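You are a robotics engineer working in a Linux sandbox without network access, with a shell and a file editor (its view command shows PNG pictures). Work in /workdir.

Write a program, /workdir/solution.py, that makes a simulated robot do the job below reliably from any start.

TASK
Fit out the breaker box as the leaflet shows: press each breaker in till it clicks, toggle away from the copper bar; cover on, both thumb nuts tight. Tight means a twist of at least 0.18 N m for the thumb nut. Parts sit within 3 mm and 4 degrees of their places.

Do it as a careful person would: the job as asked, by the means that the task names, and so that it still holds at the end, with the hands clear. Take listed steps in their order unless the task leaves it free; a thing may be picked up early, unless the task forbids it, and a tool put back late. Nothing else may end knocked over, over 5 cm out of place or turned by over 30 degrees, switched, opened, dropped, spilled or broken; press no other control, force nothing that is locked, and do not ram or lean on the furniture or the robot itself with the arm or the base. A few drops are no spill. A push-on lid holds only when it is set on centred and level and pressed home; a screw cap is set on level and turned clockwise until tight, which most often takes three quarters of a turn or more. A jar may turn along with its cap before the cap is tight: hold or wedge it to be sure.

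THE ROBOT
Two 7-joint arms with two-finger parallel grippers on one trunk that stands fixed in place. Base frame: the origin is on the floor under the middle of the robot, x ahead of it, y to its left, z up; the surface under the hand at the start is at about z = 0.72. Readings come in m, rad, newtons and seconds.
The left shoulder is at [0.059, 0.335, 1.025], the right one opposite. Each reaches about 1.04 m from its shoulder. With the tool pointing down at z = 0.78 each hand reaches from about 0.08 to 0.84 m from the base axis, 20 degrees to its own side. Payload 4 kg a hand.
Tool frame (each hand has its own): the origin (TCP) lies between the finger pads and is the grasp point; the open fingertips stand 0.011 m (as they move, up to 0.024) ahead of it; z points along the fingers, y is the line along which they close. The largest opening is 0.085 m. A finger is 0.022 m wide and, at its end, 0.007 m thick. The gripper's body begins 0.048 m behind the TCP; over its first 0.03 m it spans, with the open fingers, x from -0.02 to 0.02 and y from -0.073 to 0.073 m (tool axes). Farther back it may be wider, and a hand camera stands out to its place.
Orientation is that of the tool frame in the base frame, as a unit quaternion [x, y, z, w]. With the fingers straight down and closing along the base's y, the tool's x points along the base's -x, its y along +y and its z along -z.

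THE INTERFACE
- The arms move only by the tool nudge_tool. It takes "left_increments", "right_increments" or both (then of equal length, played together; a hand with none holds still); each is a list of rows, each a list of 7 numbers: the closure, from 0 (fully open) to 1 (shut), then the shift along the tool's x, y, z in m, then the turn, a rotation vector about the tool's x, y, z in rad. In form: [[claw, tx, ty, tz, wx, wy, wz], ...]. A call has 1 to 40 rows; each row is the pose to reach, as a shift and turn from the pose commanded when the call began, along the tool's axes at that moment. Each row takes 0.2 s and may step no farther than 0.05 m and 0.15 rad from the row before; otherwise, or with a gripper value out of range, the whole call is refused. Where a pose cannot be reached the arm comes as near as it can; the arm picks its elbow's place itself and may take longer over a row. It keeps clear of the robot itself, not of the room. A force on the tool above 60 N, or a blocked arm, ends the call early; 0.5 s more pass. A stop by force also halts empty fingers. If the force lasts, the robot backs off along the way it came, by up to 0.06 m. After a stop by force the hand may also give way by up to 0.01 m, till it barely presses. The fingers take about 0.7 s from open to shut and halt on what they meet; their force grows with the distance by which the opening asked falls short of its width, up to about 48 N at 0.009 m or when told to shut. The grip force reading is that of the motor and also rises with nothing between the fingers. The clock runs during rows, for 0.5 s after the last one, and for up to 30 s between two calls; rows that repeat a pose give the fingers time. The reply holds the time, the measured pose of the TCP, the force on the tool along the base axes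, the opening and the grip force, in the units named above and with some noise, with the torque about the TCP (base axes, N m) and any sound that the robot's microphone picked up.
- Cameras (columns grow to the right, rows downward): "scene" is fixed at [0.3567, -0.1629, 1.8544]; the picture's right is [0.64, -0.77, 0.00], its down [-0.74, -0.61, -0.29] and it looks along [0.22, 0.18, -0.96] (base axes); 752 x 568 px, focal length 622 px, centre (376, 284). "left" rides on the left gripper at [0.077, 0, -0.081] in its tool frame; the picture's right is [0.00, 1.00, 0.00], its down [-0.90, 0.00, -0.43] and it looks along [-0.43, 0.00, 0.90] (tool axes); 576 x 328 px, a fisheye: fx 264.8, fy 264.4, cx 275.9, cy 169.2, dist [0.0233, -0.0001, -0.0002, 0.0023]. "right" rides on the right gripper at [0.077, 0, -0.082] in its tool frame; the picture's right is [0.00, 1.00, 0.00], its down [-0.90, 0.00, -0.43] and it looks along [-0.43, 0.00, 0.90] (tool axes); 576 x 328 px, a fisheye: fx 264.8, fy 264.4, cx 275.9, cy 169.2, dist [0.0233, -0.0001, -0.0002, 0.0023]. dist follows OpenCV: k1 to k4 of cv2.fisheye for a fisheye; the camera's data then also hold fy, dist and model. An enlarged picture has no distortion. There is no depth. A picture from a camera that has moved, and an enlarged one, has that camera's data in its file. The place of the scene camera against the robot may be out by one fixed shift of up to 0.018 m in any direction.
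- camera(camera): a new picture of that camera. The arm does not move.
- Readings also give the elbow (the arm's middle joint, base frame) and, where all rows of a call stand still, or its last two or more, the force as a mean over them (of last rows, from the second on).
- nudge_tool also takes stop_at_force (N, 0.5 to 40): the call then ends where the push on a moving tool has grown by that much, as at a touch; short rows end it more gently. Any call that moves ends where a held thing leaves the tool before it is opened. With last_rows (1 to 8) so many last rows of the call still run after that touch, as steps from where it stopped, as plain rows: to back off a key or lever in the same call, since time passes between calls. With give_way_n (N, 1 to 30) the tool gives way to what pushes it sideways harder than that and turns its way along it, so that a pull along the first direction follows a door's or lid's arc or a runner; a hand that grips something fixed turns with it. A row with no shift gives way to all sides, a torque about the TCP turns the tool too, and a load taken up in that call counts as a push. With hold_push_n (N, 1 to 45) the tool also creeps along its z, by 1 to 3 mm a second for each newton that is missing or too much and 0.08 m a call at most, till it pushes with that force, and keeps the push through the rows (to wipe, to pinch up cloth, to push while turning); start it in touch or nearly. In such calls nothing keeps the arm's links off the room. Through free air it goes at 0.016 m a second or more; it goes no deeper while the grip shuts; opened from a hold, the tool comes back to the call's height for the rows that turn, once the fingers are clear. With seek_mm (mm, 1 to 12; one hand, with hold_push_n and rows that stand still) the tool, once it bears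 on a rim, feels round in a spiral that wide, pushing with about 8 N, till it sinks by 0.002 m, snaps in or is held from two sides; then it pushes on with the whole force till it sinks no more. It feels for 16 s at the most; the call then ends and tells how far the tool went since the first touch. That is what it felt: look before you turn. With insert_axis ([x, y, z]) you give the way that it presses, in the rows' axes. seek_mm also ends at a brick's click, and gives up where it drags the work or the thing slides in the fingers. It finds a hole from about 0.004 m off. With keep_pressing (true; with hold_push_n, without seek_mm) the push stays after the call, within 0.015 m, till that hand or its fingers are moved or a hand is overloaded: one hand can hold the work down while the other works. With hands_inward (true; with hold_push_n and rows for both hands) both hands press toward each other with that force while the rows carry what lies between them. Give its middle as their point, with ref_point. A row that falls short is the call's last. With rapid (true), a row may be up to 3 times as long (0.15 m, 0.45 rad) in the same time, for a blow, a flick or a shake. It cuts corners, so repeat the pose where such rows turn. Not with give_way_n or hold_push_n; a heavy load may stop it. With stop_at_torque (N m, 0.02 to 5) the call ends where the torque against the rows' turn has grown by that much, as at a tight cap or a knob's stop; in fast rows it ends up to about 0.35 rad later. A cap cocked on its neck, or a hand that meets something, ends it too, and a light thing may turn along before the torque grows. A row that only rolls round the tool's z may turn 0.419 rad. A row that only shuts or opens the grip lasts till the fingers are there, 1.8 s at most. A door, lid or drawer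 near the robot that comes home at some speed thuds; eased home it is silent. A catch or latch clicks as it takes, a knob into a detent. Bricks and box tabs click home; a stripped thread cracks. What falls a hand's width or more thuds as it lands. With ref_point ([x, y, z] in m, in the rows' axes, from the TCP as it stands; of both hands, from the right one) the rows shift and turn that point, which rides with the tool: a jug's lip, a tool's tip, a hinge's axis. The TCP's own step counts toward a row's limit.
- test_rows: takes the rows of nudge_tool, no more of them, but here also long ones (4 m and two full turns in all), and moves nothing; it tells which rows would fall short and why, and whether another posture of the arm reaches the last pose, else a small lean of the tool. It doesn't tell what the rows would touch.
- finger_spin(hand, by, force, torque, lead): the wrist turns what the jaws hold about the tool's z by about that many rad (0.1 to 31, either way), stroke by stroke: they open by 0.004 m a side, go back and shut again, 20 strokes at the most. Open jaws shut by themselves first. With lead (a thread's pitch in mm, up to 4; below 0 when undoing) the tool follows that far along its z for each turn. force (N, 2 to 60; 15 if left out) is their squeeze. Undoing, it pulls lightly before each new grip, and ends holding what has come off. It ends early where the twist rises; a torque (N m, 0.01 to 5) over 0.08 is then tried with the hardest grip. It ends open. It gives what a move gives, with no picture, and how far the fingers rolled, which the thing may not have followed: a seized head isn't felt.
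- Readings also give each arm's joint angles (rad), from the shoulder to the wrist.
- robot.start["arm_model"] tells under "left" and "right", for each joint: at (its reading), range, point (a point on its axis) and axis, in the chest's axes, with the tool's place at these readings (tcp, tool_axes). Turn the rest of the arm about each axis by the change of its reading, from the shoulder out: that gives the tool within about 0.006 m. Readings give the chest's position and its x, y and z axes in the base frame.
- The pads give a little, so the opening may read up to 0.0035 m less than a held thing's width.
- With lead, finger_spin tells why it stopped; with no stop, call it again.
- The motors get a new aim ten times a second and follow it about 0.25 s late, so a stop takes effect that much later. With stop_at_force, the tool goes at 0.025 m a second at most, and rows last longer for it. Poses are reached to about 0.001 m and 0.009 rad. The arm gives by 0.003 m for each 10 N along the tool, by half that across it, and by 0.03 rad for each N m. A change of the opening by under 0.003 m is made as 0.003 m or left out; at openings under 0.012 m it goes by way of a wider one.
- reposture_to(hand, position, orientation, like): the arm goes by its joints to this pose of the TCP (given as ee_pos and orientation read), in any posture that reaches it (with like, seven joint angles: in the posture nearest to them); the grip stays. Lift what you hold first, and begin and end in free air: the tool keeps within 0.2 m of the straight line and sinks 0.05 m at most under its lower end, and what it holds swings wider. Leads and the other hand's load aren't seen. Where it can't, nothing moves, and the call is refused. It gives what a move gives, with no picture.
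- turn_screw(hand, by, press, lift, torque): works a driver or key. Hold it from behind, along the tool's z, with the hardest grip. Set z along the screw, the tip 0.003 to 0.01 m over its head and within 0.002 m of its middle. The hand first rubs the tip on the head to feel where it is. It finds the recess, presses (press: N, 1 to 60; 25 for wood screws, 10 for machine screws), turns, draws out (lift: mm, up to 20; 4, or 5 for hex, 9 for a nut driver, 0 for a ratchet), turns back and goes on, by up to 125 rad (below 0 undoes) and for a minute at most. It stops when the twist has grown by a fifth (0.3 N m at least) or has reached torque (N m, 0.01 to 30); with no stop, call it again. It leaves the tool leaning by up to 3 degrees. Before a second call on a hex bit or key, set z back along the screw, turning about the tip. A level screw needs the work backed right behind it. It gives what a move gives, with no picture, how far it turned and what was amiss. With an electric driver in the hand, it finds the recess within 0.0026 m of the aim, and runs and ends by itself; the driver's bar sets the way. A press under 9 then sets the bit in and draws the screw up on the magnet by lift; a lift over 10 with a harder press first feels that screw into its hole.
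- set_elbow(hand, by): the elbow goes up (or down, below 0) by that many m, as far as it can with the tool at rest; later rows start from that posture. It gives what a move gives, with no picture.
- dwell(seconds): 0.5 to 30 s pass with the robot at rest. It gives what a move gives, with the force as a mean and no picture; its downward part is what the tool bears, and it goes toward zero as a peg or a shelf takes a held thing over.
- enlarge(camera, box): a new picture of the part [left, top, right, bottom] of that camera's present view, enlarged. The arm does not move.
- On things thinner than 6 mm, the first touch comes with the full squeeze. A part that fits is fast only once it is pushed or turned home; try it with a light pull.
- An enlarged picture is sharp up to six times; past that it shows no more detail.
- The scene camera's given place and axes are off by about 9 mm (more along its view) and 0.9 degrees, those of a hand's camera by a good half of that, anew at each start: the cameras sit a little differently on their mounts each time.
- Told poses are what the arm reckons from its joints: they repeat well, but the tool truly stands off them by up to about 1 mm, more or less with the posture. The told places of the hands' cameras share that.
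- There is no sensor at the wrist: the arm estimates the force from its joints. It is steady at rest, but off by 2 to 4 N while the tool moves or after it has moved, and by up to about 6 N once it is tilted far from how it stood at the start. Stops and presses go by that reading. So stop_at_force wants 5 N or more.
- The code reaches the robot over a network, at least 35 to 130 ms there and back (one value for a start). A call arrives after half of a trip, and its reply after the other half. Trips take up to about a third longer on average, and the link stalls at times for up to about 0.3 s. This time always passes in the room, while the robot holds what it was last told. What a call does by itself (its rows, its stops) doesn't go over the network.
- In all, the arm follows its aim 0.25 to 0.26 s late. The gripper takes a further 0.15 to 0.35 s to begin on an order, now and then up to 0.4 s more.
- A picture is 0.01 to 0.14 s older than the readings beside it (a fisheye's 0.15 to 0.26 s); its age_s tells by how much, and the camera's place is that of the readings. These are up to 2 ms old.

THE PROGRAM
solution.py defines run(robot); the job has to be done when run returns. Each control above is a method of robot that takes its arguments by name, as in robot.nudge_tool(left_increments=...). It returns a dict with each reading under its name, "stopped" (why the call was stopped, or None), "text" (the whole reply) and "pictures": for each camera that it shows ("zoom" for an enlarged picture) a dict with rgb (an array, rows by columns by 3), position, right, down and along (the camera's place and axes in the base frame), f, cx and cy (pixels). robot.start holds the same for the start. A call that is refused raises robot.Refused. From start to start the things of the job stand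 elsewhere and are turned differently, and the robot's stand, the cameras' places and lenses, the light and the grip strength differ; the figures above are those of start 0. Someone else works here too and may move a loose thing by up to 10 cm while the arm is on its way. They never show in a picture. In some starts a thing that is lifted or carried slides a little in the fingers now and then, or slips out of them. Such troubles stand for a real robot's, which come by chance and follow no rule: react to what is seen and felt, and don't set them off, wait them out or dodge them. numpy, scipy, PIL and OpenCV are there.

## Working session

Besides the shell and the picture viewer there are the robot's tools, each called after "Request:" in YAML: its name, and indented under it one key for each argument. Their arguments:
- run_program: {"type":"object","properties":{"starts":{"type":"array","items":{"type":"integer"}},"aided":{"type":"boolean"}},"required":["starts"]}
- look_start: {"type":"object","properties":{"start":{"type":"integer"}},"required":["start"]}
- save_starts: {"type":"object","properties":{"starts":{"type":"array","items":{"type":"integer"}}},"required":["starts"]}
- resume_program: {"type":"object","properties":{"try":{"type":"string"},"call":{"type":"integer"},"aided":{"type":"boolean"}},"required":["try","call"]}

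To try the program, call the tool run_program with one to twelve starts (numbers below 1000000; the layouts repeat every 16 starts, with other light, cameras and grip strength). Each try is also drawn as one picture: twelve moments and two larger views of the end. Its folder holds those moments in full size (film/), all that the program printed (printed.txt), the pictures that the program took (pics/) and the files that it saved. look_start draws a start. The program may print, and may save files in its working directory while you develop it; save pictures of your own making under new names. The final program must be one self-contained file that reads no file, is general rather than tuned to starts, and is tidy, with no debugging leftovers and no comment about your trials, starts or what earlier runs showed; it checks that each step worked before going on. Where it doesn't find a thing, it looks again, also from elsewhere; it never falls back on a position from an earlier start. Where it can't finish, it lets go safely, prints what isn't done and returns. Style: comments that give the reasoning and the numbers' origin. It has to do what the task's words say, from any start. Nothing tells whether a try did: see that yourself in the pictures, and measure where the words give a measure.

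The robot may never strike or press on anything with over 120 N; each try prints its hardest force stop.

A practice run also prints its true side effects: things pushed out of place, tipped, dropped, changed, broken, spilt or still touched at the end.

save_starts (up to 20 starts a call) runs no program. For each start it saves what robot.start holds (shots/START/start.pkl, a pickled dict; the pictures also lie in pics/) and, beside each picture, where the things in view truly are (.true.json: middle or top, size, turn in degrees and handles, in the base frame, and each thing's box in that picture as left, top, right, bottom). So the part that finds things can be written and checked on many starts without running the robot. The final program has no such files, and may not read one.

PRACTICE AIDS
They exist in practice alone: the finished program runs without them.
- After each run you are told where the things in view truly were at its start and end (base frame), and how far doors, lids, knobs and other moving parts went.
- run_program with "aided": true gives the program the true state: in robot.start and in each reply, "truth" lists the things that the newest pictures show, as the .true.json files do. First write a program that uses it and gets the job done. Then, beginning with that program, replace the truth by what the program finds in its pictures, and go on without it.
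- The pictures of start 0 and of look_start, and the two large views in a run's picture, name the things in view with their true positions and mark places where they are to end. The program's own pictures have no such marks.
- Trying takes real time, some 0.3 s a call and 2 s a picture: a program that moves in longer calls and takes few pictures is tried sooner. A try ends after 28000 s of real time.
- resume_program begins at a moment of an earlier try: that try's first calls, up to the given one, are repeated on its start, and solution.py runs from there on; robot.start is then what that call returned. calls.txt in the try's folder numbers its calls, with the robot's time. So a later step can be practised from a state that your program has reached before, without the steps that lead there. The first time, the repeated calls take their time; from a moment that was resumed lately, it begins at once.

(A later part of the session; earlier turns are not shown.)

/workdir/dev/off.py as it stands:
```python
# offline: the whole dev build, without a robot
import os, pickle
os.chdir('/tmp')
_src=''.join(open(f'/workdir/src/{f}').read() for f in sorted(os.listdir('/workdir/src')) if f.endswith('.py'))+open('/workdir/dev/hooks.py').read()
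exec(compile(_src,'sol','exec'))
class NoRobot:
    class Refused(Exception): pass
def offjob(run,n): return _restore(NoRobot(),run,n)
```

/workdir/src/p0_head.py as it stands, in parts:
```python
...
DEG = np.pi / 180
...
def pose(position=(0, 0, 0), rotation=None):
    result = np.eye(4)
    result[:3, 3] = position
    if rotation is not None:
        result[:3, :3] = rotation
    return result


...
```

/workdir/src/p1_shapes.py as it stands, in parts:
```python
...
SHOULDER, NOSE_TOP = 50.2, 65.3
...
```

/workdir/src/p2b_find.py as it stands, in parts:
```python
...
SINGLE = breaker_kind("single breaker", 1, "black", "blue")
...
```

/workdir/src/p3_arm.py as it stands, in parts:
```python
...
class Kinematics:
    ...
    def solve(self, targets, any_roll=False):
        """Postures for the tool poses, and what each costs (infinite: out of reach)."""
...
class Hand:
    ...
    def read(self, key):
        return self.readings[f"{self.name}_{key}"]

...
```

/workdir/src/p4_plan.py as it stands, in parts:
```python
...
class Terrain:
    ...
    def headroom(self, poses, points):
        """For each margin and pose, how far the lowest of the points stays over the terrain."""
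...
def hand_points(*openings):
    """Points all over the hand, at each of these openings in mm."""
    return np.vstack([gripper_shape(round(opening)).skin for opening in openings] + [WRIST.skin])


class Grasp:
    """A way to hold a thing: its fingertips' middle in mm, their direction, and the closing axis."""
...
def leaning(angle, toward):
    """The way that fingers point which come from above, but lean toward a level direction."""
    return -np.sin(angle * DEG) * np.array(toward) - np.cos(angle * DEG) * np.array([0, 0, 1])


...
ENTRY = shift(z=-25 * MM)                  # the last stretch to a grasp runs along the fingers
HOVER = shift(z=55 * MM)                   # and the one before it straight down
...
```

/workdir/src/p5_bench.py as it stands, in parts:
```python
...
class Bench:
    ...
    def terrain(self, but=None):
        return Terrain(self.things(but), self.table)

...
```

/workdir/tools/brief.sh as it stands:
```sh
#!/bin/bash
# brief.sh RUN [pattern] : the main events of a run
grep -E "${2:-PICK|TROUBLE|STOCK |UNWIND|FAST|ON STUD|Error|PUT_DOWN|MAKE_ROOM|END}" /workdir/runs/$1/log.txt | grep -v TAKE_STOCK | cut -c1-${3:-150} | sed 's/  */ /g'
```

Request:
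run_program:
  starts: [35,40,41,42]

```text
start 35: the program ran to its end; ended at 1508 s after 541 calls; force stops 0; side effects: none; picture: runs/022_start35/film.png
truly, at the start (base frame, m): breaker cover middle [0.595, -0.31, 0.753], turned -90.0 degrees; double breaker middle [0.759, 0.465, 0.757], turned 125.0 degrees; ground-fault breaker middle [0.631, 0.477, 0.743], turned 90.0 degrees; single breaker middle [0.525, 0.24, 0.744], turned -39.0 degrees; single breaker middle [0.698, 0.289, 0.744], turned -141.0 degrees; ground-fault breaker middle [0.66, 0.228, 0.744], turned -89.0 degrees; single breaker middle [0.551, 0.369, 0.744], turned -58.0 degrees; single breaker middle [0.658, 0.387, 0.744], turned -88.0 degrees; thumb nut middle [0.758, -0.385, 0.74], turned 0.0 degrees; thumb nut middle [0.816, -0.35, 0.733], turned -86.0 degrees; breaker box middle [0.595, 0.03, 0.771], turned -90.0 degrees; breaker box kit board middle [0.64, -0.01, 0.73], turned -90.0 degrees
truly, at the end (base frame, m): breaker cover middle [0.596, 0.029, 0.811], turned -90.0 degrees; double breaker middle [0.595, 0.106, 0.782], turned -90.0 degrees; ground-fault breaker middle [0.595, 0.068, 0.782], turned -90.0 degrees; single breaker middle [0.596, -0.059, 0.782], turned -90.0 degrees; single breaker middle [0.596, -0.033, 0.782], turned -90.0 degrees; ground-fault breaker middle [0.596, -0.008, 0.782], turned -90.0 degrees; single breaker middle [0.596, 0.018, 0.782], turned -90.0 degrees; single breaker middle [0.596, 0.043, 0.782], turned -90.0 degrees; thumb nut middle [0.595, 0.159, 0.809], turned 151.0 degrees; thumb nut middle [0.596, -0.099, 0.809], turned 155.0 degrees
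Trouble: the grip on the double breaker is 0 mm wide.
Done.

start 40: the program ran to its end; ended at 835 s after 390 calls; force stops 0; side effects: none; picture: runs/022_start40/film.png
truly, at the start (base frame, m): breaker cover middle [0.595, -0.31, 0.753], turned -90.0 degrees; double breaker middle [0.748, 0.414, 0.757], turned 44.0 degrees; ground-fault breaker middle [0.743, 0.333, 0.744], turned -42.0 degrees; single breaker middle [0.731, 0.094, 0.744], turned 179.0 degrees; single breaker middle [0.462, 0.302, 0.741], turned -180.0 degrees; ground-fault breaker middle [0.736, 0.19, 0.744], turned 137.0 degrees; single breaker middle [0.639, 0.446, 0.744], turned -25.0 degrees; single breaker middle [0.737, -0.02, 0.744], turned -135.0 degrees; thumb nut middle [0.793, -0.318, 0.74], turned 94.0 degrees; thumb nut middle [0.721, -0.24, 0.74], turned -15.0 degrees; breaker box middle [0.595, 0.03, 0.771], turned -90.0 degrees; breaker box kit board middle [0.64, -0.01, 0.73], turned -90.0 degrees; breaker box leaflet middle [0.903, -0.01, 0.853], turned -90.0 degrees
truly, at the end (base frame, m): breaker cover middle [0.595, -0.31, 0.753], turned -90.0 degrees; double breaker middle [0.595, 0.106, 0.782], turned -90.0 degrees; ground-fault breaker middle [0.595, 0.068, 0.782], turned -90.0 degrees; single breaker middle [0.595, -0.034, 0.782], turned -90.0 degrees; single breaker middle [0.595, 0.043, 0.782], turned -90.0 degrees; ground-fault breaker middle [0.595, -0.008, 0.782], turned -90.0 degrees; single breaker middle [0.595, 0.017, 0.782], turned -90.0 degrees; single breaker middle [0.737, -0.02, 0.744], turned -138.0 degrees; thumb nut middle [0.793, -0.318, 0.74], turned 94.0 degrees; thumb nut middle [0.721, -0.24, 0.74], turned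 -15.0 degrees
Trouble: the single breaker slipped in the left hand.
Trouble: the single breaker slipped in the left hand.
Trouble: no hand gets at the single breaker.
Trouble: no hand gets at the single breaker.
Trouble: no hand gets at the single breaker.
Trouble: no hand gets at the single breaker.
Trouble: no hand gets at the single breaker.
Trouble: no hand gets at the single breaker.
Trouble: no hand gets at the single breaker.
Trouble: no hand gets at the single breaker.
Trouble: no hand gets at the single breaker.
Trouble: no hand gets at the single breaker.
Trouble: no hand gets at the single breaker.
Trouble: no hand gets at the single breaker.
Trouble: no hand gets at the single breaker.
Trouble: no hand gets at the single breaker.
Not done: the single breaker in place 7, the cover, the left thumb nut, the right thumb nut

start 41: the program ran to its end; ended at 1355 s after 499 calls; force stops 0; side effects: none; picture: runs/022_start41/film.png
truly, at the start (base frame, m): breaker cover middle [0.595, -0.21, 0.753], turned -90.0 degrees; double breaker middle [0.582, 0.359, 0.757], turned 141.0 degrees; ground-fault breaker middle [0.751, 0.148, 0.744], turned 13.0 degrees; single breaker middle [0.725, 0.375, 0.744], turned 165.0 degrees; single breaker middle [0.61, 0.449, 0.744], turned -68.0 degrees; ground-fault breaker middle [0.751, 0.595, 0.74], turned 90.0 degrees; single breaker middle [0.521, 0.463, 0.744], turned -98.0 degrees; single breaker middle [0.75, 0.478, 0.744], turned 24.0 degrees; thumb nut middle [0.777, -0.297, 0.74], turned -60.0 degrees; thumb nut middle [0.71, -0.062, 0.74], turned -58.0 degrees; breaker box middle [0.595, 0.13, 0.771], turned -90.0 degrees; breaker box kit board middle [0.64, 0.09, 0.73], turned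 -90.0 degrees
truly, at the end (base frame, m): breaker cover middle [0.597, 0.13, 0.811], turned -90.0 degrees; double breaker middle [0.595, 0.206, 0.782], turned -90.0 degrees; ground-fault breaker middle [0.595, 0.092, 0.782], turned -90.0 degrees; single breaker middle [0.595, 0.066, 0.782], turned -90.0 degrees; single breaker middle [0.595, 0.117, 0.782], turned -90.0 degrees; ground-fault breaker middle [0.595, 0.168, 0.782], turned -90.0 degrees; single breaker middle [0.595, 0.143, 0.782], turned -90.0 degrees; single breaker middle [0.595, 0.041, 0.782], turned -90.0 degrees; thumb nut middle [0.595, 0.259, 0.809], turned -23.0 degrees; thumb nut middle [0.595, 0.001, 0.809], turned -115.0 degrees
Trouble: the fingers met something on their way to the single breaker.
Done.

start 42: the program ran to its end; ended at 1367 s after 481 calls; force stops 0; side effects: none; picture: runs/022_start42/film.png
truly, at the start (base frame, m): breaker cover middle [0.595, -0.41, 0.753], turned -90.0 degrees; double breaker middle [0.725, 0.357, 0.757], turned -16.0 degrees; ground-fault breaker middle [0.466, 0.22, 0.742], turned 180.0 degrees; single breaker middle [0.591, 0.228, 0.744], turned 92.0 degrees; single breaker middle [0.653, 0.394, 0.74], turned 90.0 degrees; ground-fault breaker middle [0.83, 0.205, 0.739], turned 0.0 degrees; single breaker middle [0.524, 0.341, 0.744], turned 108.0 degrees; single breaker middle [0.601, 0.131, 0.744], turned 172.0 degrees; thumb nut middle [0.795, -0.385, 0.74], turned 14.0 degrees; thumb nut middle [0.722, -0.21, 0.74], turned -36.0 degrees; breaker box middle [0.595, -0.07, 0.771], turned -90.0 degrees; breaker box kit board middle [0.64, -0.11, 0.73], turned -90.0 degrees; breaker box leaflet middle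 [0.902, -0.11, 0.853], turned -90.0 degrees
truly, at the end (base frame, m): breaker cover middle [0.595, -0.07, 0.811], turned -90.0 degrees; double breaker middle [0.596, 0.007, 0.782], turned -90.0 degrees; ground-fault breaker middle [0.596, -0.031, 0.782], turned -90.0 degrees; single breaker middle [0.596, -0.082, 0.782], turned -90.0 degrees; single breaker middle [0.596, -0.133, 0.782], turned -90.0 degrees; ground-fault breaker middle [0.596, -0.108, 0.782], turned -90.0 degrees; single breaker middle [0.596, -0.057, 0.782], turned -90.0 degrees; single breaker middle [0.596, -0.158, 0.782], turned -90.0 degrees; thumb nut middle [0.596, -0.199, 0.809], turned 131.0 degrees; thumb nut middle [0.596, 0.059, 0.809], turned 47.0 degrees
Trouble: the fingers met something on their way to the single breaker.
Done.
```

```bash
cd /workdir; tools/brief.sh 022_start40 "SNAP|STOCK " | tail -4; cat > /tmp/t17.py <<'E'
exec(open('/workdir/dev/off.py').read())
import re
n=[int(l.split()[2]) for l in open('/workdir/runs/022_start40/log.txt') if 'SNAP' in l][-1]
job=offjob('022_start40',n)
th=[t for t in job.loose if t.kind is SINGLE][0]; print(th.middle*1e3, th.pose[:3,:3].round(2)*100)
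ter=job.terrain(th); half=12.7
side=np.sign(th.pose[2,0])
for width in (74,40):
  for angle in range(35,146,10):
    sin, cos = np.sin(angle * DEG), abs(np.cos(angle * DEG))
    x = side * max(2.5 - half + 11 * cos, -9 * sin); fw=leaning(angle,(side,0,0)); o=[]
    for flip in (1,-1):
        g=Grasp((x,0,30+8*fw[2]) if width==74 else (x,0,SHOULDER+2.5+11*sin),fw,(0,flip,0),width,0)
        T=th.pose@g.tool; pts=hand_points(g.width,g.opening)
        o+=[[round(ter.headroom([T@s],pts)[0,0]*1e3) for s in (np.eye(4),ENTRY)], [(round(float(h.kinematics.solve([T])[1][0]),1),round(float(h.kinematics.solve([HOVER@T@ENTRY])[1][0]),1)) for h in job.hands]]
    print(width,angle,(T[:3,2]*100).round(),*o)
E
python3 /tmp/t17.py
```

```text
 810.2 STOCK [('cov', [595, -310, 754], 0), ('thu', [793, -318, 740], 0), ('thu', [721, -240, 740], 0), ('sin', [737, -20, 745], 90)] missing []
 810.2 SNAP 383 the single breaker in place 7
 823.7 STOCK [('cov', [595, -310, 754], 0), ('thu', [793, -318, 740], 0), ('thu', [722, -240, 740], 0), ('sin', [737, -20, 744], 90)] missing []
 823.7 SNAP 387 the single breaker in place 7
[737.3 -19.9 744.4] [[ -0.  76.  65.]
 [ -0. -65.  76.]
 [100.   0.   0.]]
74 35 [-53. -62. -57.] [-114, -127] [(inf, inf), (inf, inf)] [-91, -88] [(inf, inf), (inf, inf)]
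74 45 [-46. -54. -71.] [-74, -76] [(inf, inf), (inf, inf)] [-13, -14] [(inf, inf), (inf, inf)]
74 55 [-37. -44. -82.] [-26, -25] [(inf, inf), (inf, inf)] [3, 23] [(inf, inf), (inf, inf)]
74 65 [-27. -32. -91.] [3, 15] [(inf, inf), (inf, inf)] [3, 25] [(inf, inf), (inf, inf)]
74 75 [-17. -20. -97.] [-13, 27] [(inf, inf), (inf, inf)] [-13, 27] [(inf, inf), (inf, inf)]
74 85 [  -6.   -7. -100.] [-17, 9] [(inf, inf), (inf, inf)] [-17, 9] [(inf, inf), (inf, inf)]
74 95 [   6.    7. -100.] [-20, 5] [(inf, inf), (0.7, 0.7)] [-20, 5] [(inf, inf), (1.3, 1.3)]
74 105 [ 17.  20. -97.] [-23, 1] [(inf, inf), (0.1, 0.1)] [-23, 1] [(inf, inf), (0.6, 0.6)]
74 115 [ 27.  32. -91.] [-27, -18] [(inf, inf), (0.5, 0.2)] [-27, -12] [(inf, inf), (0.9, 0.6)]
74 125 [ 37.  44. -82.] [-32, -32] [(inf, inf), (inf, 0.9)] [-43, -32] [(inf, inf), (inf, 1.0)]
74 135 [ 46.  54. -71.] [-38, -38] [(inf, inf), (inf, inf)] [-66, -36] [(inf, inf), (inf, inf)]
74 145 [ 53.  62. -57.] [-45, -43] [(inf, inf), (inf, inf)] [-88, -55] [(inf, inf), (inf, inf)]
40 35 [-53. -62. -57.] [-165, -174] [(inf, inf), (inf, inf)] [-116, -113] [(inf, inf), (inf, inf)]
40 45 [-46. -54. -71.] [-120, -126] [(inf, inf), (inf, inf)] [-50, -49] [(inf, inf), (inf, inf)]
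40 55 [-37. -44. -82.] [-75, -70] [(inf, inf), (inf, inf)] [3, 7] [(inf, inf), (inf, inf)]
40 65 [-27. -32. -91.] [-37, -26] [(inf, inf), (inf, inf)] [3, 25] [(inf, inf), (inf, inf)]
40 75 [-17. -20. -97.] [-4, 13] [(inf, inf), (inf, inf)] [3, 27] [(inf, inf), (inf, inf)]
40 85 [  -6.   -7. -100.] [3, 28] [(inf, inf), (inf, inf)] [3, 28] [(inf, inf), (inf, inf)]
40 95 [   6.    7. -100.] [3, 28] [(inf, inf), (inf, inf)] [3, 28] [(inf, inf), (inf, inf)]
40 105 [ 17.  20. -97.] [3, 27] [(inf, inf), (0.2, 0.1)] [3, 27] [(inf, inf), (0.7, 0.6)]
40 115 [ 27.  32. -91.] [-1, 8] [(inf, inf), (0.3, 0.1)] [-1, 8] [(inf, inf), (0.7, 0.5)]
40 125 [ 37.  44. -82.] [-17, -9] [(inf, inf), (inf, 0.8)] [-24, -16] [(inf, inf), (inf, 1.0)]
40 135 [ 46.  54. -71.] [-29, -20] [(inf, inf), (inf, inf)] [-44, -43] [(inf, inf), (inf, inf)]
40 145 [ 53.  62. -57.] [-40, -30] [(inf, inf), (inf, inf)] [-71, -70] [(inf, inf), (inf, inf)]
```

View /workdir/runs/022_start40/film.png

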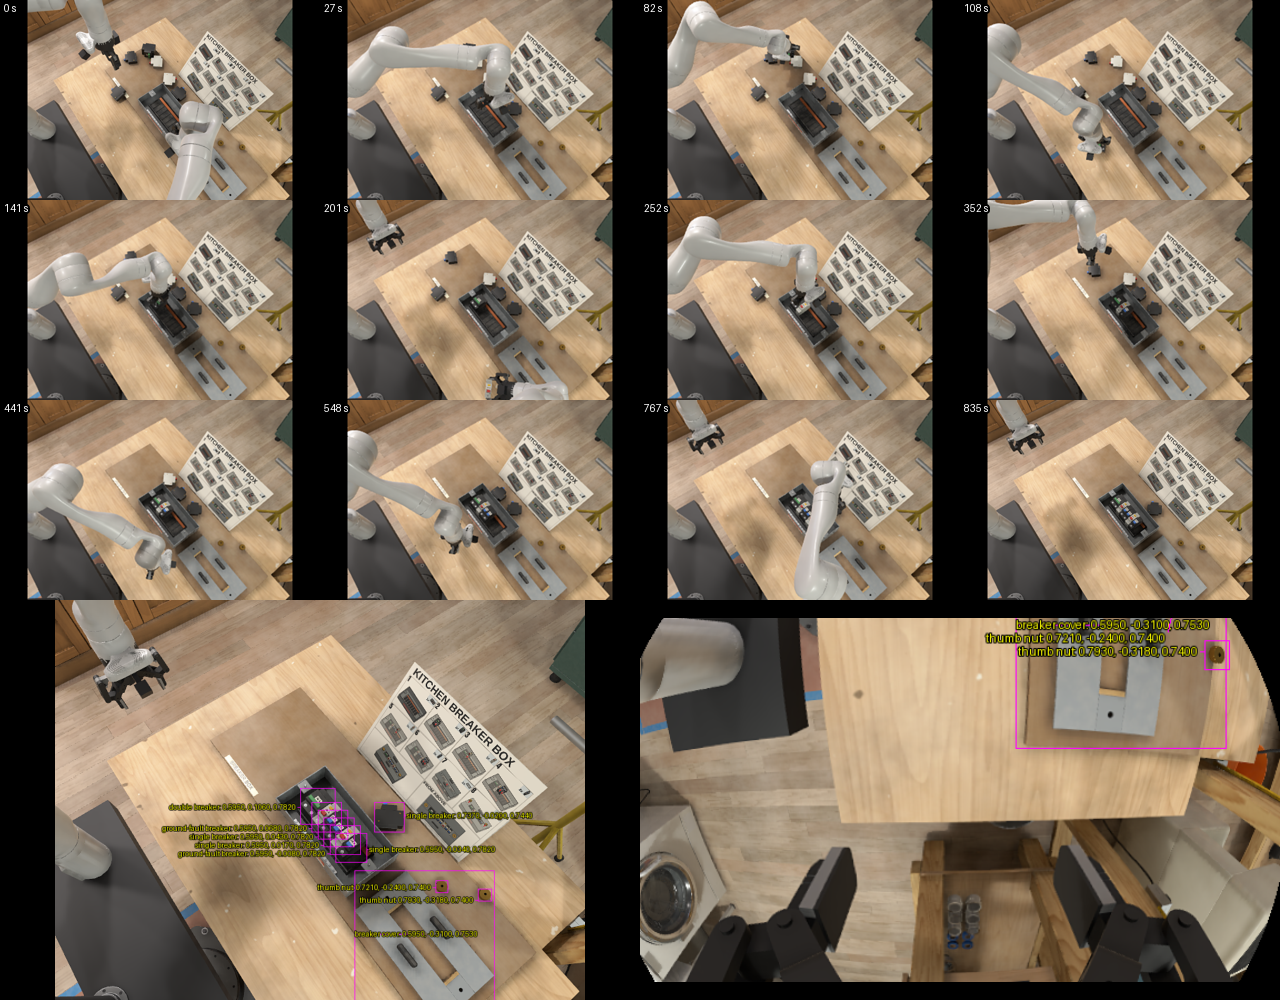

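```bash
cd /workdir && wc -l src/*.py && cat src/p0_head.py src/p1_shapes.py
```

```text
   95 src/p0_head.py
  208 src/p1_shapes.py
  219 src/p2_vision.py
  220 src/p2b_find.py
  165 src/p3_arm.py
  204 src/p4_plan.py
  337 src/p5_bench.py
  458 src/p6_job.py
 1906 total
"""Fit out the breaker box: seven breakers, the cover and two thumb nuts.

Every thing is a small solid model whose edges are fitted to the hand cameras' pictures.
A breaker has to go in upright, held by its nose, as its neighbours leave no room at its
sides. One that lies is therefore first stood up on the bare table and then taken again.

Poses are 4 x 4 matrices in the base frame. Lengths are in m, those of the models in mm.
"""
from functools import cached_property, lru_cache, partial
from itertools import product

import cv2
import numpy as np
from scipy.spatial import ConvexHull
from scipy.spatial.transform import Rotation

MM = 0.001
DEG = np.pi / 180


class Trouble(Exception):
    """A step did not work. The text says what was seen or felt, and where is the place to look."""

    def __init__(self, text, where=None):
        super().__init__(text)
        self.where = where


# ---------------------------------------------------------------------------- poses

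def pose(position=(0, 0, 0), rotation=None):
    result = np.eye(4)
    result[:3, 3] = position
    if rotation is not None:
        result[:3, :3] = rotation
    return result


def shift(x=0.0, y=0.0, z=0.0):
    return pose((x, y, z))


def turn(x=0.0, y=0.0, z=0.0):
    return pose(rotation=Rotation.from_rotvec([x, y, z]).as_matrix())


def from_vector(vector):
    """The pose of a shift (three numbers) and a rotation vector (three more)."""
    return pose(vector[:3], Rotation.from_rotvec(vector[3:6]).as_matrix())


def to_vector(transform):
    return np.r_[transform[:3, 3], Rotation.from_matrix(transform[:3, :3]).as_rotvec()]


def inverse(transform):
    return np.linalg.inv(transform)


def apply(transform, points):
    return np.asarray(points) @ transform[:3, :3].T + transform[:3, 3]


def gap(a, b):
    """Distance and angle between two poses."""
    vector = to_vector(inverse(a) @ b)
    return np.linalg.norm(vector[:3]), np.linalg.norm(vector[3:])


def heading(transform):
    """Direction of a pose's x axis, seen from above."""
    return np.arctan2(transform[1, 0], transform[0, 0])


def levelled(transform):
    return pose(transform[:3, 3]) @ turn(z=heading(transform))


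def unit(vectors):
    return vectors / np.maximum(np.linalg.norm(vectors, axis=-1, keepdims=True), 1e-12)


def swing(a, b):
    """Rotation vector of the shortest turn from direction a to direction b."""
    axis = np.cross(a, b)
    return unit(axis) * np.arctan2(np.linalg.norm(axis), np.dot(a, b))


def between(a, b, count):
    """Poses on the straight way from a (left out) to b."""
    vector = to_vector(inverse(a) @ b)
    return [a @ from_vector(vector * k / count) for k in range(1, count + 1)]


FINGERS_DOWN = turn(y=np.pi)


# ---------------------------------------------------------------------------- shapes

def block(x, y, z):
    return np.array(list(product(x, y, z)), float)


def circle(radius, z, x=0.0, y=0.0, count=16):
    angles = np.arange(count + 1) * 2 * np.pi / count
    return np.c_[x + radius * np.cos(angles), y + radius * np.sin(angles), np.full(count + 1, z)]


def cylinder(radius, z, x=0.0, y=0.0, count=16):
    return np.vstack([circle(radius, level, x, y, count) for level in z])


def chamfered(x, y, z, size):
    """A block whose upper and upright edges are cut off."""
    inner_x, inner_y, wall = (x[0] + size, x[1] - size), (y[0] + size, y[1] - size), (z[0], z[1] - size)
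    return np.vstack([block(x, inner_y, wall), block(inner_x, y, wall), block(inner_x, inner_y, z)])


def mirrored(parts, axis):
    """The parts, and their mirror images across one axis."""
    flip = np.where(np.arange(3) == axis, -1, 1)
    return [np.array(part, float) * sign for part in parts for sign in (1, flip)]


def steps_along(a, b, spacing):
    count = max(1, round(np.linalg.norm(b - a) / spacing))
    return a + (np.arange(count)[:, None] + 0.5) / count * (b - a)


class Shape:
    """A thing as convex solids, each given by its corners in mm.

    Its edges are sampled for the fit to a picture: those of the solids, but for the
    `plain` ones that show none to rely on, and the further `lines`.
    """

    def __init__(self, solids=(), plain=(), lines=(), spacing=4.0):
        hulls = [ConvexHull(np.array(corners) * MM) for corners in (*solids, *plain)]
        faces = [np.unique(hull.equations.round(7), axis=0) for hull in hulls]
        self.planes = np.vstack(faces)
        self.firsts = np.cumsum([0] + [len(f) for f in faces[:-1]])
        self.corners = np.vstack([hull.points[hull.vertices] for hull in hulls])
        self.bounds = np.array([self.corners.min(axis=0), self.corners.max(axis=0)])
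        self.middle = self.bounds.mean(axis=0)
        self.radius = np.linalg.norm(self.corners - self.middle, axis=1).max()
        self.hulls, self.spacing = hulls, spacing * MM
        samples = [np.empty((0, 12))]
        for index, hull in enumerate(hulls):
            for a, b, first, second in self.edges_of(hull):
                points = steps_along(a, b, spacing * MM)
                # Where an edge touches another solid, it is a seam or lies in a dark corner.
                free = np.delete(self.depths(points), index, axis=1).min(axis=1, initial=1) > 0.6 * MM
                if index < len(solids):
                    samples += [np.r_[p, unit(b - a), first, second] for p in points[free]]
        for line in lines:
            line = np.array(line) * MM
            for a, b in zip(line, line[1:]):
                samples += [np.r_[p, unit(b - a), np.zeros(6)] for p in steps_along(a, b, spacing * MM)]
        self.points, self.tangents, *self.normals = np.split(np.vstack(samples), 4, axis=1)

    @cached_property
    def skin(self):
        """Points all over the surface, the corners among them."""
        points = []
        for hull in self.hulls:
            for a, b, c in hull.points[hull.simplices]:
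                count = int(np.linalg.norm([a - b, b - c, c - a], axis=1).max() / self.spacing) + 1
                i, j = np.array(np.triu_indices(count + 1))[:, :, None] / count
                points.append(a + j * (b - a) + i * (c - b))
        points = np.vstack(points)
        firsts = np.unique(np.rint(points / self.spacing), axis=0, return_index=True)[1]
        return np.vstack([points[firsts], self.corners])

    @staticmethod
    def edges_of(hull):
        for face, neighbours in enumerate(hull.neighbors):
            for corner, other in enumerate(neighbours):
                first, second = hull.equations[[face, other], :3]
                if face < other and first @ second < 0.9999:
                    yield *hull.points[np.delete(hull.simplices[face], corner)], first, second

    def depths(self, points):
        """How far each point lies outside each solid, at least."""
        return np.maximum.reduceat(points @ self.planes[:, :3].T + self.planes[:, 3], self.firsts, axis=1)

    def hides(self, eye, points, margin=-0.3 * MM):
        """Whether the solids, grown by the margin, lie between the eye and each point."""
        height = self.planes[:, :3] @ eye + self.planes[:, 3] - margin
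        rate = (points - eye) @ self.planes[:, :3].T
        crossing = -height / np.where(np.abs(rate) < 1e-12, 1e-12, rate)
        enter = np.maximum.reduceat(np.where(rate < 0, crossing, 0), self.firsts, axis=1)
        leave = np.minimum.reduceat(np.where(rate < 0, 1, np.minimum(crossing, 1)), self.firsts, axis=1)
        return np.any(enter < leave, axis=1)


# The sizes below were measured in the hand cameras' pictures and with the fingers.
PITCH = 25.4                               # of the slots
BOX_TOP = 65.6
STUD_X, STUD_TOP = 130.0, 77.0
SEAT = 12.8                                # a breaker's base over the box's, once clicked in
SHOULDER, NOSE_TOP = 50.2, 65.3


def breaker_solids(slots):
    """Body, foot, nose and toggle.

    x across its thickness, y toward the notch for the copper bar, z up from its base.
    """
    def sides(inset):
        return inset - slots * PITCH / 2, slots * PITCH / 2 - inset

    return [block(sides(0.6), (-37, 37), (9.1, SHOULDER)),
            np.vstack([block(sides(1.5), (-37, 21.1), (1.4, 9.1)), block(sides(2.9), (-35.8, 21.1), (0,))]),
            np.vstack([block(sides(1.1), (-20, 20), (SHOULDER, 63.9)), block(sides(1.1), (-18.6, 18.6), (NOSE_TOP,))]),
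            chamfered(sides(5.4), (-15, -5), (NOSE_TOP, 74.4), 1.5)]


def breaker_shape(slots, test_button):
    """A breaker with its rivets, and either a test button or a label and terminal screws."""
    solids = breaker_solids(slots)
    lines = mirrored([circle(2.2, slots * PITCH / 2, y, z, 6)[:, [2, 0, 1]] for y, z in ((28, 42.6), (-27.8, 18))], 0)
    if test_button:
        solids.append(chamfered((-5.9, 5.9), (10, 17), (NOSE_TOP, 68.4), 1))
    else:
        lines.append([(x, y, NOSE_TOP) for x, y in ((-9, -3), (9, -3), (9, 8), (-9, 8), (-9, -3))])
        lines += [circle(4.5, SHOULDER + 0.3, (k + 0.5 - slots / 2) * PITCH, -29, 8) for k in range(slots)]
    return Shape(solids, lines=lines, spacing=3.5)


def slot_seat(before, slots):
    """Where a breaker sits in the box, with so many of the eight slots taken to its left."""
    return np.array([(before + slots / 2 - 4) * PITCH, 0.0, SEAT])


# The cover has the same axes as the box; z up from its underside.
PLATE, HANDLE_Y, HANDLE_TOP = 2.5, 52.0, 27.0
COVER_SOLIDS = (mirrored([block((-153, 153), (21, 83), (0, PLATE)),
                          chamfered((-30, 30), (HANDLE_Y - 6, HANDLE_Y + 6), (PLATE, HANDLE_TOP), 3)], 1)
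                + mirrored([block((103, 153), (-21, 21), (0, PLATE))], 0))
COVER = Shape(COVER_SOLIDS, lines=mirrored([circle(4.5, PLATE, STUD_X, count=12)], 0), spacing=6)

# The nut's z runs along its thread, up from the hub's end. It takes six turns of 1 mm.
HUB, NUT_TOP, THREAD = 5.0, 17.0, 6.0
NUT_SOLIDS = [cylinder(13.7, (HUB, NUT_TOP), count=24), cylinder(9, (0, HUB))]
NUT = Shape(NUT_SOLIDS, lines=[circle(5, 0, count=10), circle(3.35, NUT_TOP, count=10)], spacing=3)
# The hole is countersunk at the hub's end, where the thread starts, and plain at the other.
COUNTERSINK, BORE = (Shape(plain=NUT_SOLIDS, lines=[rim], spacing=1.5) for rim in (circle(5, 0), circle(3.35, NUT_TOP)))
NUT_SEAT = BOX_TOP + PLATE


def box_shape(widths=(), covered=False, nuts=()):
    """The box with breakers of these widths in it, perhaps the cover, and nuts on these sides.

    x along the slots from left to right, y toward the copper bar, z up from its base.
    The cover has 1.5 mm of play on the studs, so its edges tell nothing of the box.
    """
    taken = sum(widths)
    breakers = [solid + slot_seat(sum(widths[:k]), slots)
                for k, slots in enumerate(widths) for solid in breaker_solids(slots)]
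    bar = [block(((taken - 4) * PITCH - 0.2, 101.8), (23.3, 35.9), (SEAT, 19.8))] if taken < 8 else []
    return Shape(mirrored([block((-149.9, 149.9), (77.2, 79.9), (0, BOX_TOP))], 1)
                 + mirrored([block((147.2, 149.9), (-79.9, 79.9), (0, BOX_TOP)),
                             block((116, 147.2), (-13.6, 13.6), (63.3, 65.3))], 0) + bar + breakers,
                 plain=mirrored([block((-104, 104), (38, 43.5), (0, 26))], 1)
                 + mirrored([cylinder(3, (65, STUD_TOP), STUD_X, count=8)], 0)
                 + [block((-150, 150), (-80, 80), (0, 2)), block((-104, 104), (-38, 38), (0, SEAT))]
                 + [solid + (0, 0, BOX_TOP) for solid in COVER_SOLIDS if covered]
                 + [cylinder(14, (NUT_SEAT, NUT_SEAT + THREAD + NUT_TOP), side * STUD_X) for side in nuts],
                 spacing=5)


BOX = box_shape()


def fingertip(opening):
    """How far the tips stand ahead of the TCP: each finger swings on a link of 57.15 mm."""
    return (np.sqrt(57.15 ** 2 - (opening / MM / 2 - 5.44) ** 2) - 32.4) * MM


@lru_cache(maxsize=None)
def gripper_shape(millimetres):
    """The fingers at an opening, and the palm, in the tool frame."""
    y, tip = millimetres / 2, fingertip(millimetres * MM) / MM
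    finger = [block((-11, 11), (y, y + 7.5), (tip - 37.5, tip)),
              block((-7.5, 7.5), (y + 7.5, y + 12.5), (tip - 44, tip - 6)),
              np.vstack([block((-19.5, 19.5), (y + 2, y + 28), (tip - 44,)),
                         block((-19.5, 19.5), (5, 67), (-92, -76))])]
    return Shape(plain=mirrored(finger, 1) + [block((-20, 20), (-41, 41), (-100, -48))], spacing=7)


# What lies behind the palm: its housing, the camera with its bracket, and the wrist.
WRIST = Shape(plain=[cylinder(38, (-100, -140), count=12), block((-54, -28), (-15, 15), (-118, -82)),
                     block((60, 105), (-20, 20), (-120, -75)), block((0, 86), (-50, 50), (-165, -134)),
                     cylinder(55, (-140, -360), count=12)], spacing=18)

# The open pads' outlines as the hand's own camera sees them.
PADS = Shape(plain=[block((-20, 20), (-41, 41), (-100, -60))], spacing=1, lines=mirrored(
    [[(-11, 42.6, -24), (-11, 42.6, 3)], [(-4, 42.6, 10.9), (4, 42.6, 10.9)],
     [(9.5, 43.5, 9.4), (9.5, 48.5, 9.4)], [(11, 49.05, 0), (11, 49.05, 5)]], 1))

# The board that the kit lies on, and the leaflet that leans behind it, each from the table up.
BOARD = Shape([block((-480, 480), (-160, 160), (0, 12))], spacing=12)
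LEAFLET = Shape([[(x, y, z) for x in (-210, 210) for y, z in ((0, 0), (135, 265), (190, 0))]], spacing=12)
```

```bash
cd /workdir && cat src/p4_plan.py
```

```text
# ---------------------------------------------------------------------------- planning

class Terrain:
    """The heights of all that stands on the table, in cells of 2 mm."""

    CELL, CORNER, SIZE = 2 * MM, np.array([0.1, -0.9]), (550, 900)
    MARGINS = (1, 3, 6)                    # cells by which the things are taken to be wider

    def __init__(self, things, table):
        self.heights = np.full(self.SIZE, table, np.float32)
        for thing in things:
            for hull in thing.shape.hulls:
                corners = self.cells(apply(thing.pose, hull.points))
                area = tuple(slice(along.min(), along.max() + 1) for along in corners)
                ground = np.moveaxis(np.mgrid[area], 0, -1) * self.CELL + self.CORNER
                planes = hull.equations @ inverse(thing.pose)
                rise = np.where(np.abs(planes[:, 2]) < 1e-6, 1e-6, planes[:, 2])
                levels = -(ground @ planes[:, :2].T + planes[:, 3]) / rise
                top, bottom = levels[..., rise > 0].min(axis=-1), levels[..., rise < 0].max(axis=-1)
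                self.heights[area] = np.maximum(self.heights[area], np.where(top >= bottom, top, 0))
        self.widened = [cv2.dilate(self.heights, cv2.getStructuringElement(cv2.MORPH_ELLIPSE, (2 * m + 1,) * 2))
                        for m in self.MARGINS]

    def cells(self, points):
        index = np.rint((points[..., :2] - self.CORNER) / self.CELL).astype(np.int32)
        return tuple(np.clip(index[..., k], 0, self.SIZE[k] - 1) for k in (0, 1))

    def headroom(self, poses, points):
        """For each margin and pose, how far the lowest of the points stays over the terrain."""
        result = np.empty((len(self.MARGINS), len(poses)))
        for k, place in enumerate(poses):
            world = apply(place, points)
            cells = self.cells(world)
            result[:, k] = [np.min(world[:, 2] - heights[cells]) for heights in self.widened]
        return result


@lru_cache(maxsize=None)
def hand_points(*openings):
    """Points all over the hand, at each of these openings in mm."""
    return np.vstack([gripper_shape(round(opening)).skin for opening in openings] + [WRIST.skin])


class Grasp:
    """A way to hold a thing: its fingertips' middle in mm, their direction, and the closing axis."""

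    def __init__(self, tip, forward, closing, width, cost, play=7.0, final=False):
        forward, closing = np.array(forward, float), np.array(closing, float)
        self.tool = pose(np.array(tip) * MM - fingertip(width * MM) * forward,
                         np.array([np.cross(closing, forward), closing, forward]).T)
        self.width, self.opening = width, min(width + 2 * play, OPEN / MM)
        self.cost, self.final = cost, final


def leaning(angle, toward):
    """The way that fingers point which come from above, but lean toward a level direction."""
    return -np.sin(angle * DEG) * np.array(toward) - np.cos(angle * DEG) * np.array([0, 0, 1])


def breaker_grasps(slots):
    """A pad is 22 mm wide, and its corners stay 2.5 mm off the shoulders and off the table."""
    half, grasps = slots * PITCH / 2, []
    for flip in (1, -1):
        along = (0, flip, 0)
        # Only the nose, taken straight from above, leaves room for the neighbours in the box.
        grasps += [Grasp((0, 0, SHOULDER + 2), (0, 0, -1), along, 40, 0.0, final=True)]
        for side in (1, -1):
            for angle in (35, 45, 55, 70, 90, 110, 125):
                sin, cos = np.sin(angle * DEG), abs(np.cos(angle * DEG))
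                x = side * max(2.5 - half + 11 * cos, -9 * sin)
                forward = leaning(angle, (side, 0, 0))
                grasps += [Grasp((x, 0, 30 + 8 * forward[2]), forward, along, 74, 0.3)]
                if angle <= 90:
                    grasps += [Grasp((x, 0, SHOULDER + 2.5 + 11 * sin), forward, along, 40, 0.5)]
            # From a shoulder to the base or the notch, where both of its ends are blocked.
            for (end, low), lean in product(((-34, 0.0), (35, 8.5)), (-25, 0, 25)):
                sin, cos = np.sin(lean * DEG), np.cos(lean * DEG)
                if lean * end >= 0:
                    grasps += [Grasp((side * max(2.5 - half + 11 * abs(sin), -9), end, (SHOULDER + low) / 2),
                                     (-side * cos, -sin, 0), (0, 0, flip), SHOULDER - low, 1.5)]
        # Across its thickness, for one that stands on an end or on its head.
        for angle in range(-135, 181, 45):
            forward = leaning(angle, (0, 1, 0))
            grasps += [Grasp((0, 0, 32) - 2 * forward, forward, (flip, 0, 0), 2 * half, 1.0)]
    return grasps


def nut_grasps():
    """Across the knurled disc, which lies 5 to 17 mm over the hub's end; on its side, also by its faces."""
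    grasps = [Grasp((0, 0, NUT_TOP / 2) + 2.5 * forward, forward, (0, 0, sign), NUT_TOP, 1.0)
              for angle, sign in product(np.arange(-45, 46, 15) * DEG, (1, -1))
              for forward in [np.array([-np.cos(angle), np.sin(angle), 0])]]
    for yaw in np.arange(12) * 30 * DEG:
        toward, closing = np.array([np.cos(yaw), np.sin(yaw), 0]), (-np.sin(yaw), np.cos(yaw), 0)
        grasps += [Grasp((0, 0, 7.5), (0, 0, -1), closing, 26, 0.0, final=True)]
        for angle, sign in product((20, 35, 45, 55, 70, 90, 110, 125, 135, 145, 160), (1, -1)):
            sin = np.sin(angle * DEG)
            clear = max(7.5, 2.5 + 11 * sin)
            height = clear if angle < 60 else 11 if angle < 120 else NUT_TOP - clear
            grasps += [Grasp((0, 0, height) - 4 * sin * toward, leaning(angle, toward),
                             sign * np.array(closing), 26, 0.5 + 0.5 * (angle > 120))]
    return grasps


GRASPS = {kind: breaker_grasps(kind.slots) for kind in ROW}
GRASPS[NUT_KIND] = nut_grasps()
GRASPS[COVER_KIND] = [Grasp((0, side * HANDLE_Y, PLATE + 3), (0, 0, -1), (0, flip, 0), 12, 0.0, 10, True)
                      for side, flip in product((1, -1), repeat=2)]

ENTRY = shift(z=-25 * MM)                  # the last stretch to a grasp runs along the fingers
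HOVER = shift(z=55 * MM)                   # and the one before it straight down


def grasp_costs(hands, terrain, tools, points, free=False):
    """What it costs each hand to come to each tool pose; infinite where it can't.

    With free, the room at these poses is known to be enough and isn't checked.
    """
    costs = np.full((len(hands), len(tools)), np.inf)
    index = np.flatnonzero(tools[:, 2, 2] < -np.cos(63 * DEG))
    crowding = np.zeros(len(tools))
    for stage in () if free else (np.eye(4), shift(z=-12 * MM), ENTRY):
        room = terrain.headroom(tools[index] @ stage, points)
        tight = (room[1] < 0.5 * MM) * 1.5 + (room[2] < 0) * 0.4 + (room[0] < 1.5 * MM) * 0.5
        crowding[index] = np.maximum(crowding[index], tight)
        index = index[room[0] > 0.3 * MM]
    if len(index):
        for k, hand in enumerate(hands):
            low = hand.kinematics.solve(tools[index])[1]
            high = hand.kinematics.solve(HOVER @ tools[index] @ ENTRY)[1]
            costs[k, index] = np.maximum(low, high) + crowding[index]
    return costs


class Plan:
    """The cheapest ways to get a thing to its goal, by way of resting places if need be.

    places[0] is the goal. value[p] is what it costs to go on from place p, and
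    onward[h, g] what it costs once hand h holds the thing by grasp g.
    """

    REGRASP = 4.0                          # the cost of setting a thing down and taking it anew

    def __init__(self, hands, terrain, kind, goal, rests):
        self.hands, self.grasps = hands, GRASPS[kind]
        self.places = np.array([goal, *rests])
        costs = np.concatenate([self.costs(terrain, self.places[:1], goal=True),
                                self.costs(terrain, self.places[1:])], axis=2)
        self.value = np.r_[0, np.full(len(rests), np.inf)]
        for _ in range(4):
            self.onward = np.min(costs + self.value, axis=2)
            self.value[1:] = self.REGRASP + np.min(costs + self.onward[:, :, None], axis=(0, 1))[1:]

    def costs(self, terrain, places, goal=False):
        """By hand, grasp and place."""
        costs = np.full((len(self.hands), len(self.grasps), len(places)), np.inf)
        for size in {(grasp.width, grasp.opening) for grasp in self.grasps}:
            group = [k for k, grasp in enumerate(self.grasps)
                     if (grasp.width, grasp.opening) == size and (grasp.final or not goal)]
            if group:
                tools = np.concatenate([places @ self.grasps[k].tool for k in group])
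                found = grasp_costs(self.hands, terrain, tools, hand_points(*size), goal)
                costs[:, group] = found.reshape(len(self.hands), len(group), len(places))
        return costs + np.array([grasp.cost for grasp in self.grasps])[:, None] / 2


def ways_to(hand, end):
    """Ways from the hand's pose to another, the plainest first."""
    def lean(tool):
        return turn(*swing((0, 0, -1), tool[:3, 2]))

    start = hand.commanded
    first, last = (heading(inverse(lean(tool)) @ tool @ FINGERS_DOWN) for tool in (start, end))
    least = (last - first + np.pi) % (2 * np.pi) - np.pi
    # Straight or bent toward the middle of the arm's reach, and either way round the upright.
    for bend, yaw in product((0, 0.5, 1), (least, least - np.copysign(2 * np.pi, least))):
        count = int(max(gap(start, end)[0] / 0.03, (abs(yaw) + gap(lean(start), lean(end))[1]) / 0.13)) + 1
        way = []
        for share in np.linspace(0, 1, count + 1):
            blend = (1 - share) * start + share * end
            blend[:2, 3] += bend * np.sin(np.pi * share) * ([0.48, 0.22 * hand.side] - blend[:2, 3])
            way.append(shift(*blend[:3, 3]) @ lean(blend) @ turn(z=first + share * yaw) @ FINGERS_DOWN)
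        yield np.array(way)


def lifted(way, terrain, points):
    """The way raised till it passes 25 mm over everything, with slopes of 1 in 1."""
    need = way[:, 2, 3] + np.maximum(25 * MM - terrain.headroom(way, points)[-1], 0)
    steps = np.arange(len(way))
    raised = way.copy()
    raised[:, 2, 3] = np.max(need - 0.025 * np.maximum(np.abs(steps - steps[:, None]) - 1, 0), axis=1)
    return raised


def can_follow(hand, way):
    """Whether the arm reaches all of a way, and its last joint gets round without meeting its end."""
    joints, costs = hand.kinematics.solve(way, any_roll=True)
    roll, now = np.unwrap(joints[:, 6]), hand.read("joint angles")[6]
    roll += 2 * np.pi * np.round((now - roll[0]) / (2 * np.pi))
    limit = max(JOINT_HIGH[6], abs(roll[0])) + 0.1
    return (np.isfinite(costs[2:-2]).all() and np.abs(np.diff(roll)).max() < 1
            and np.abs(roll).max() < limit and abs(roll[-1]) < np.pi)
```

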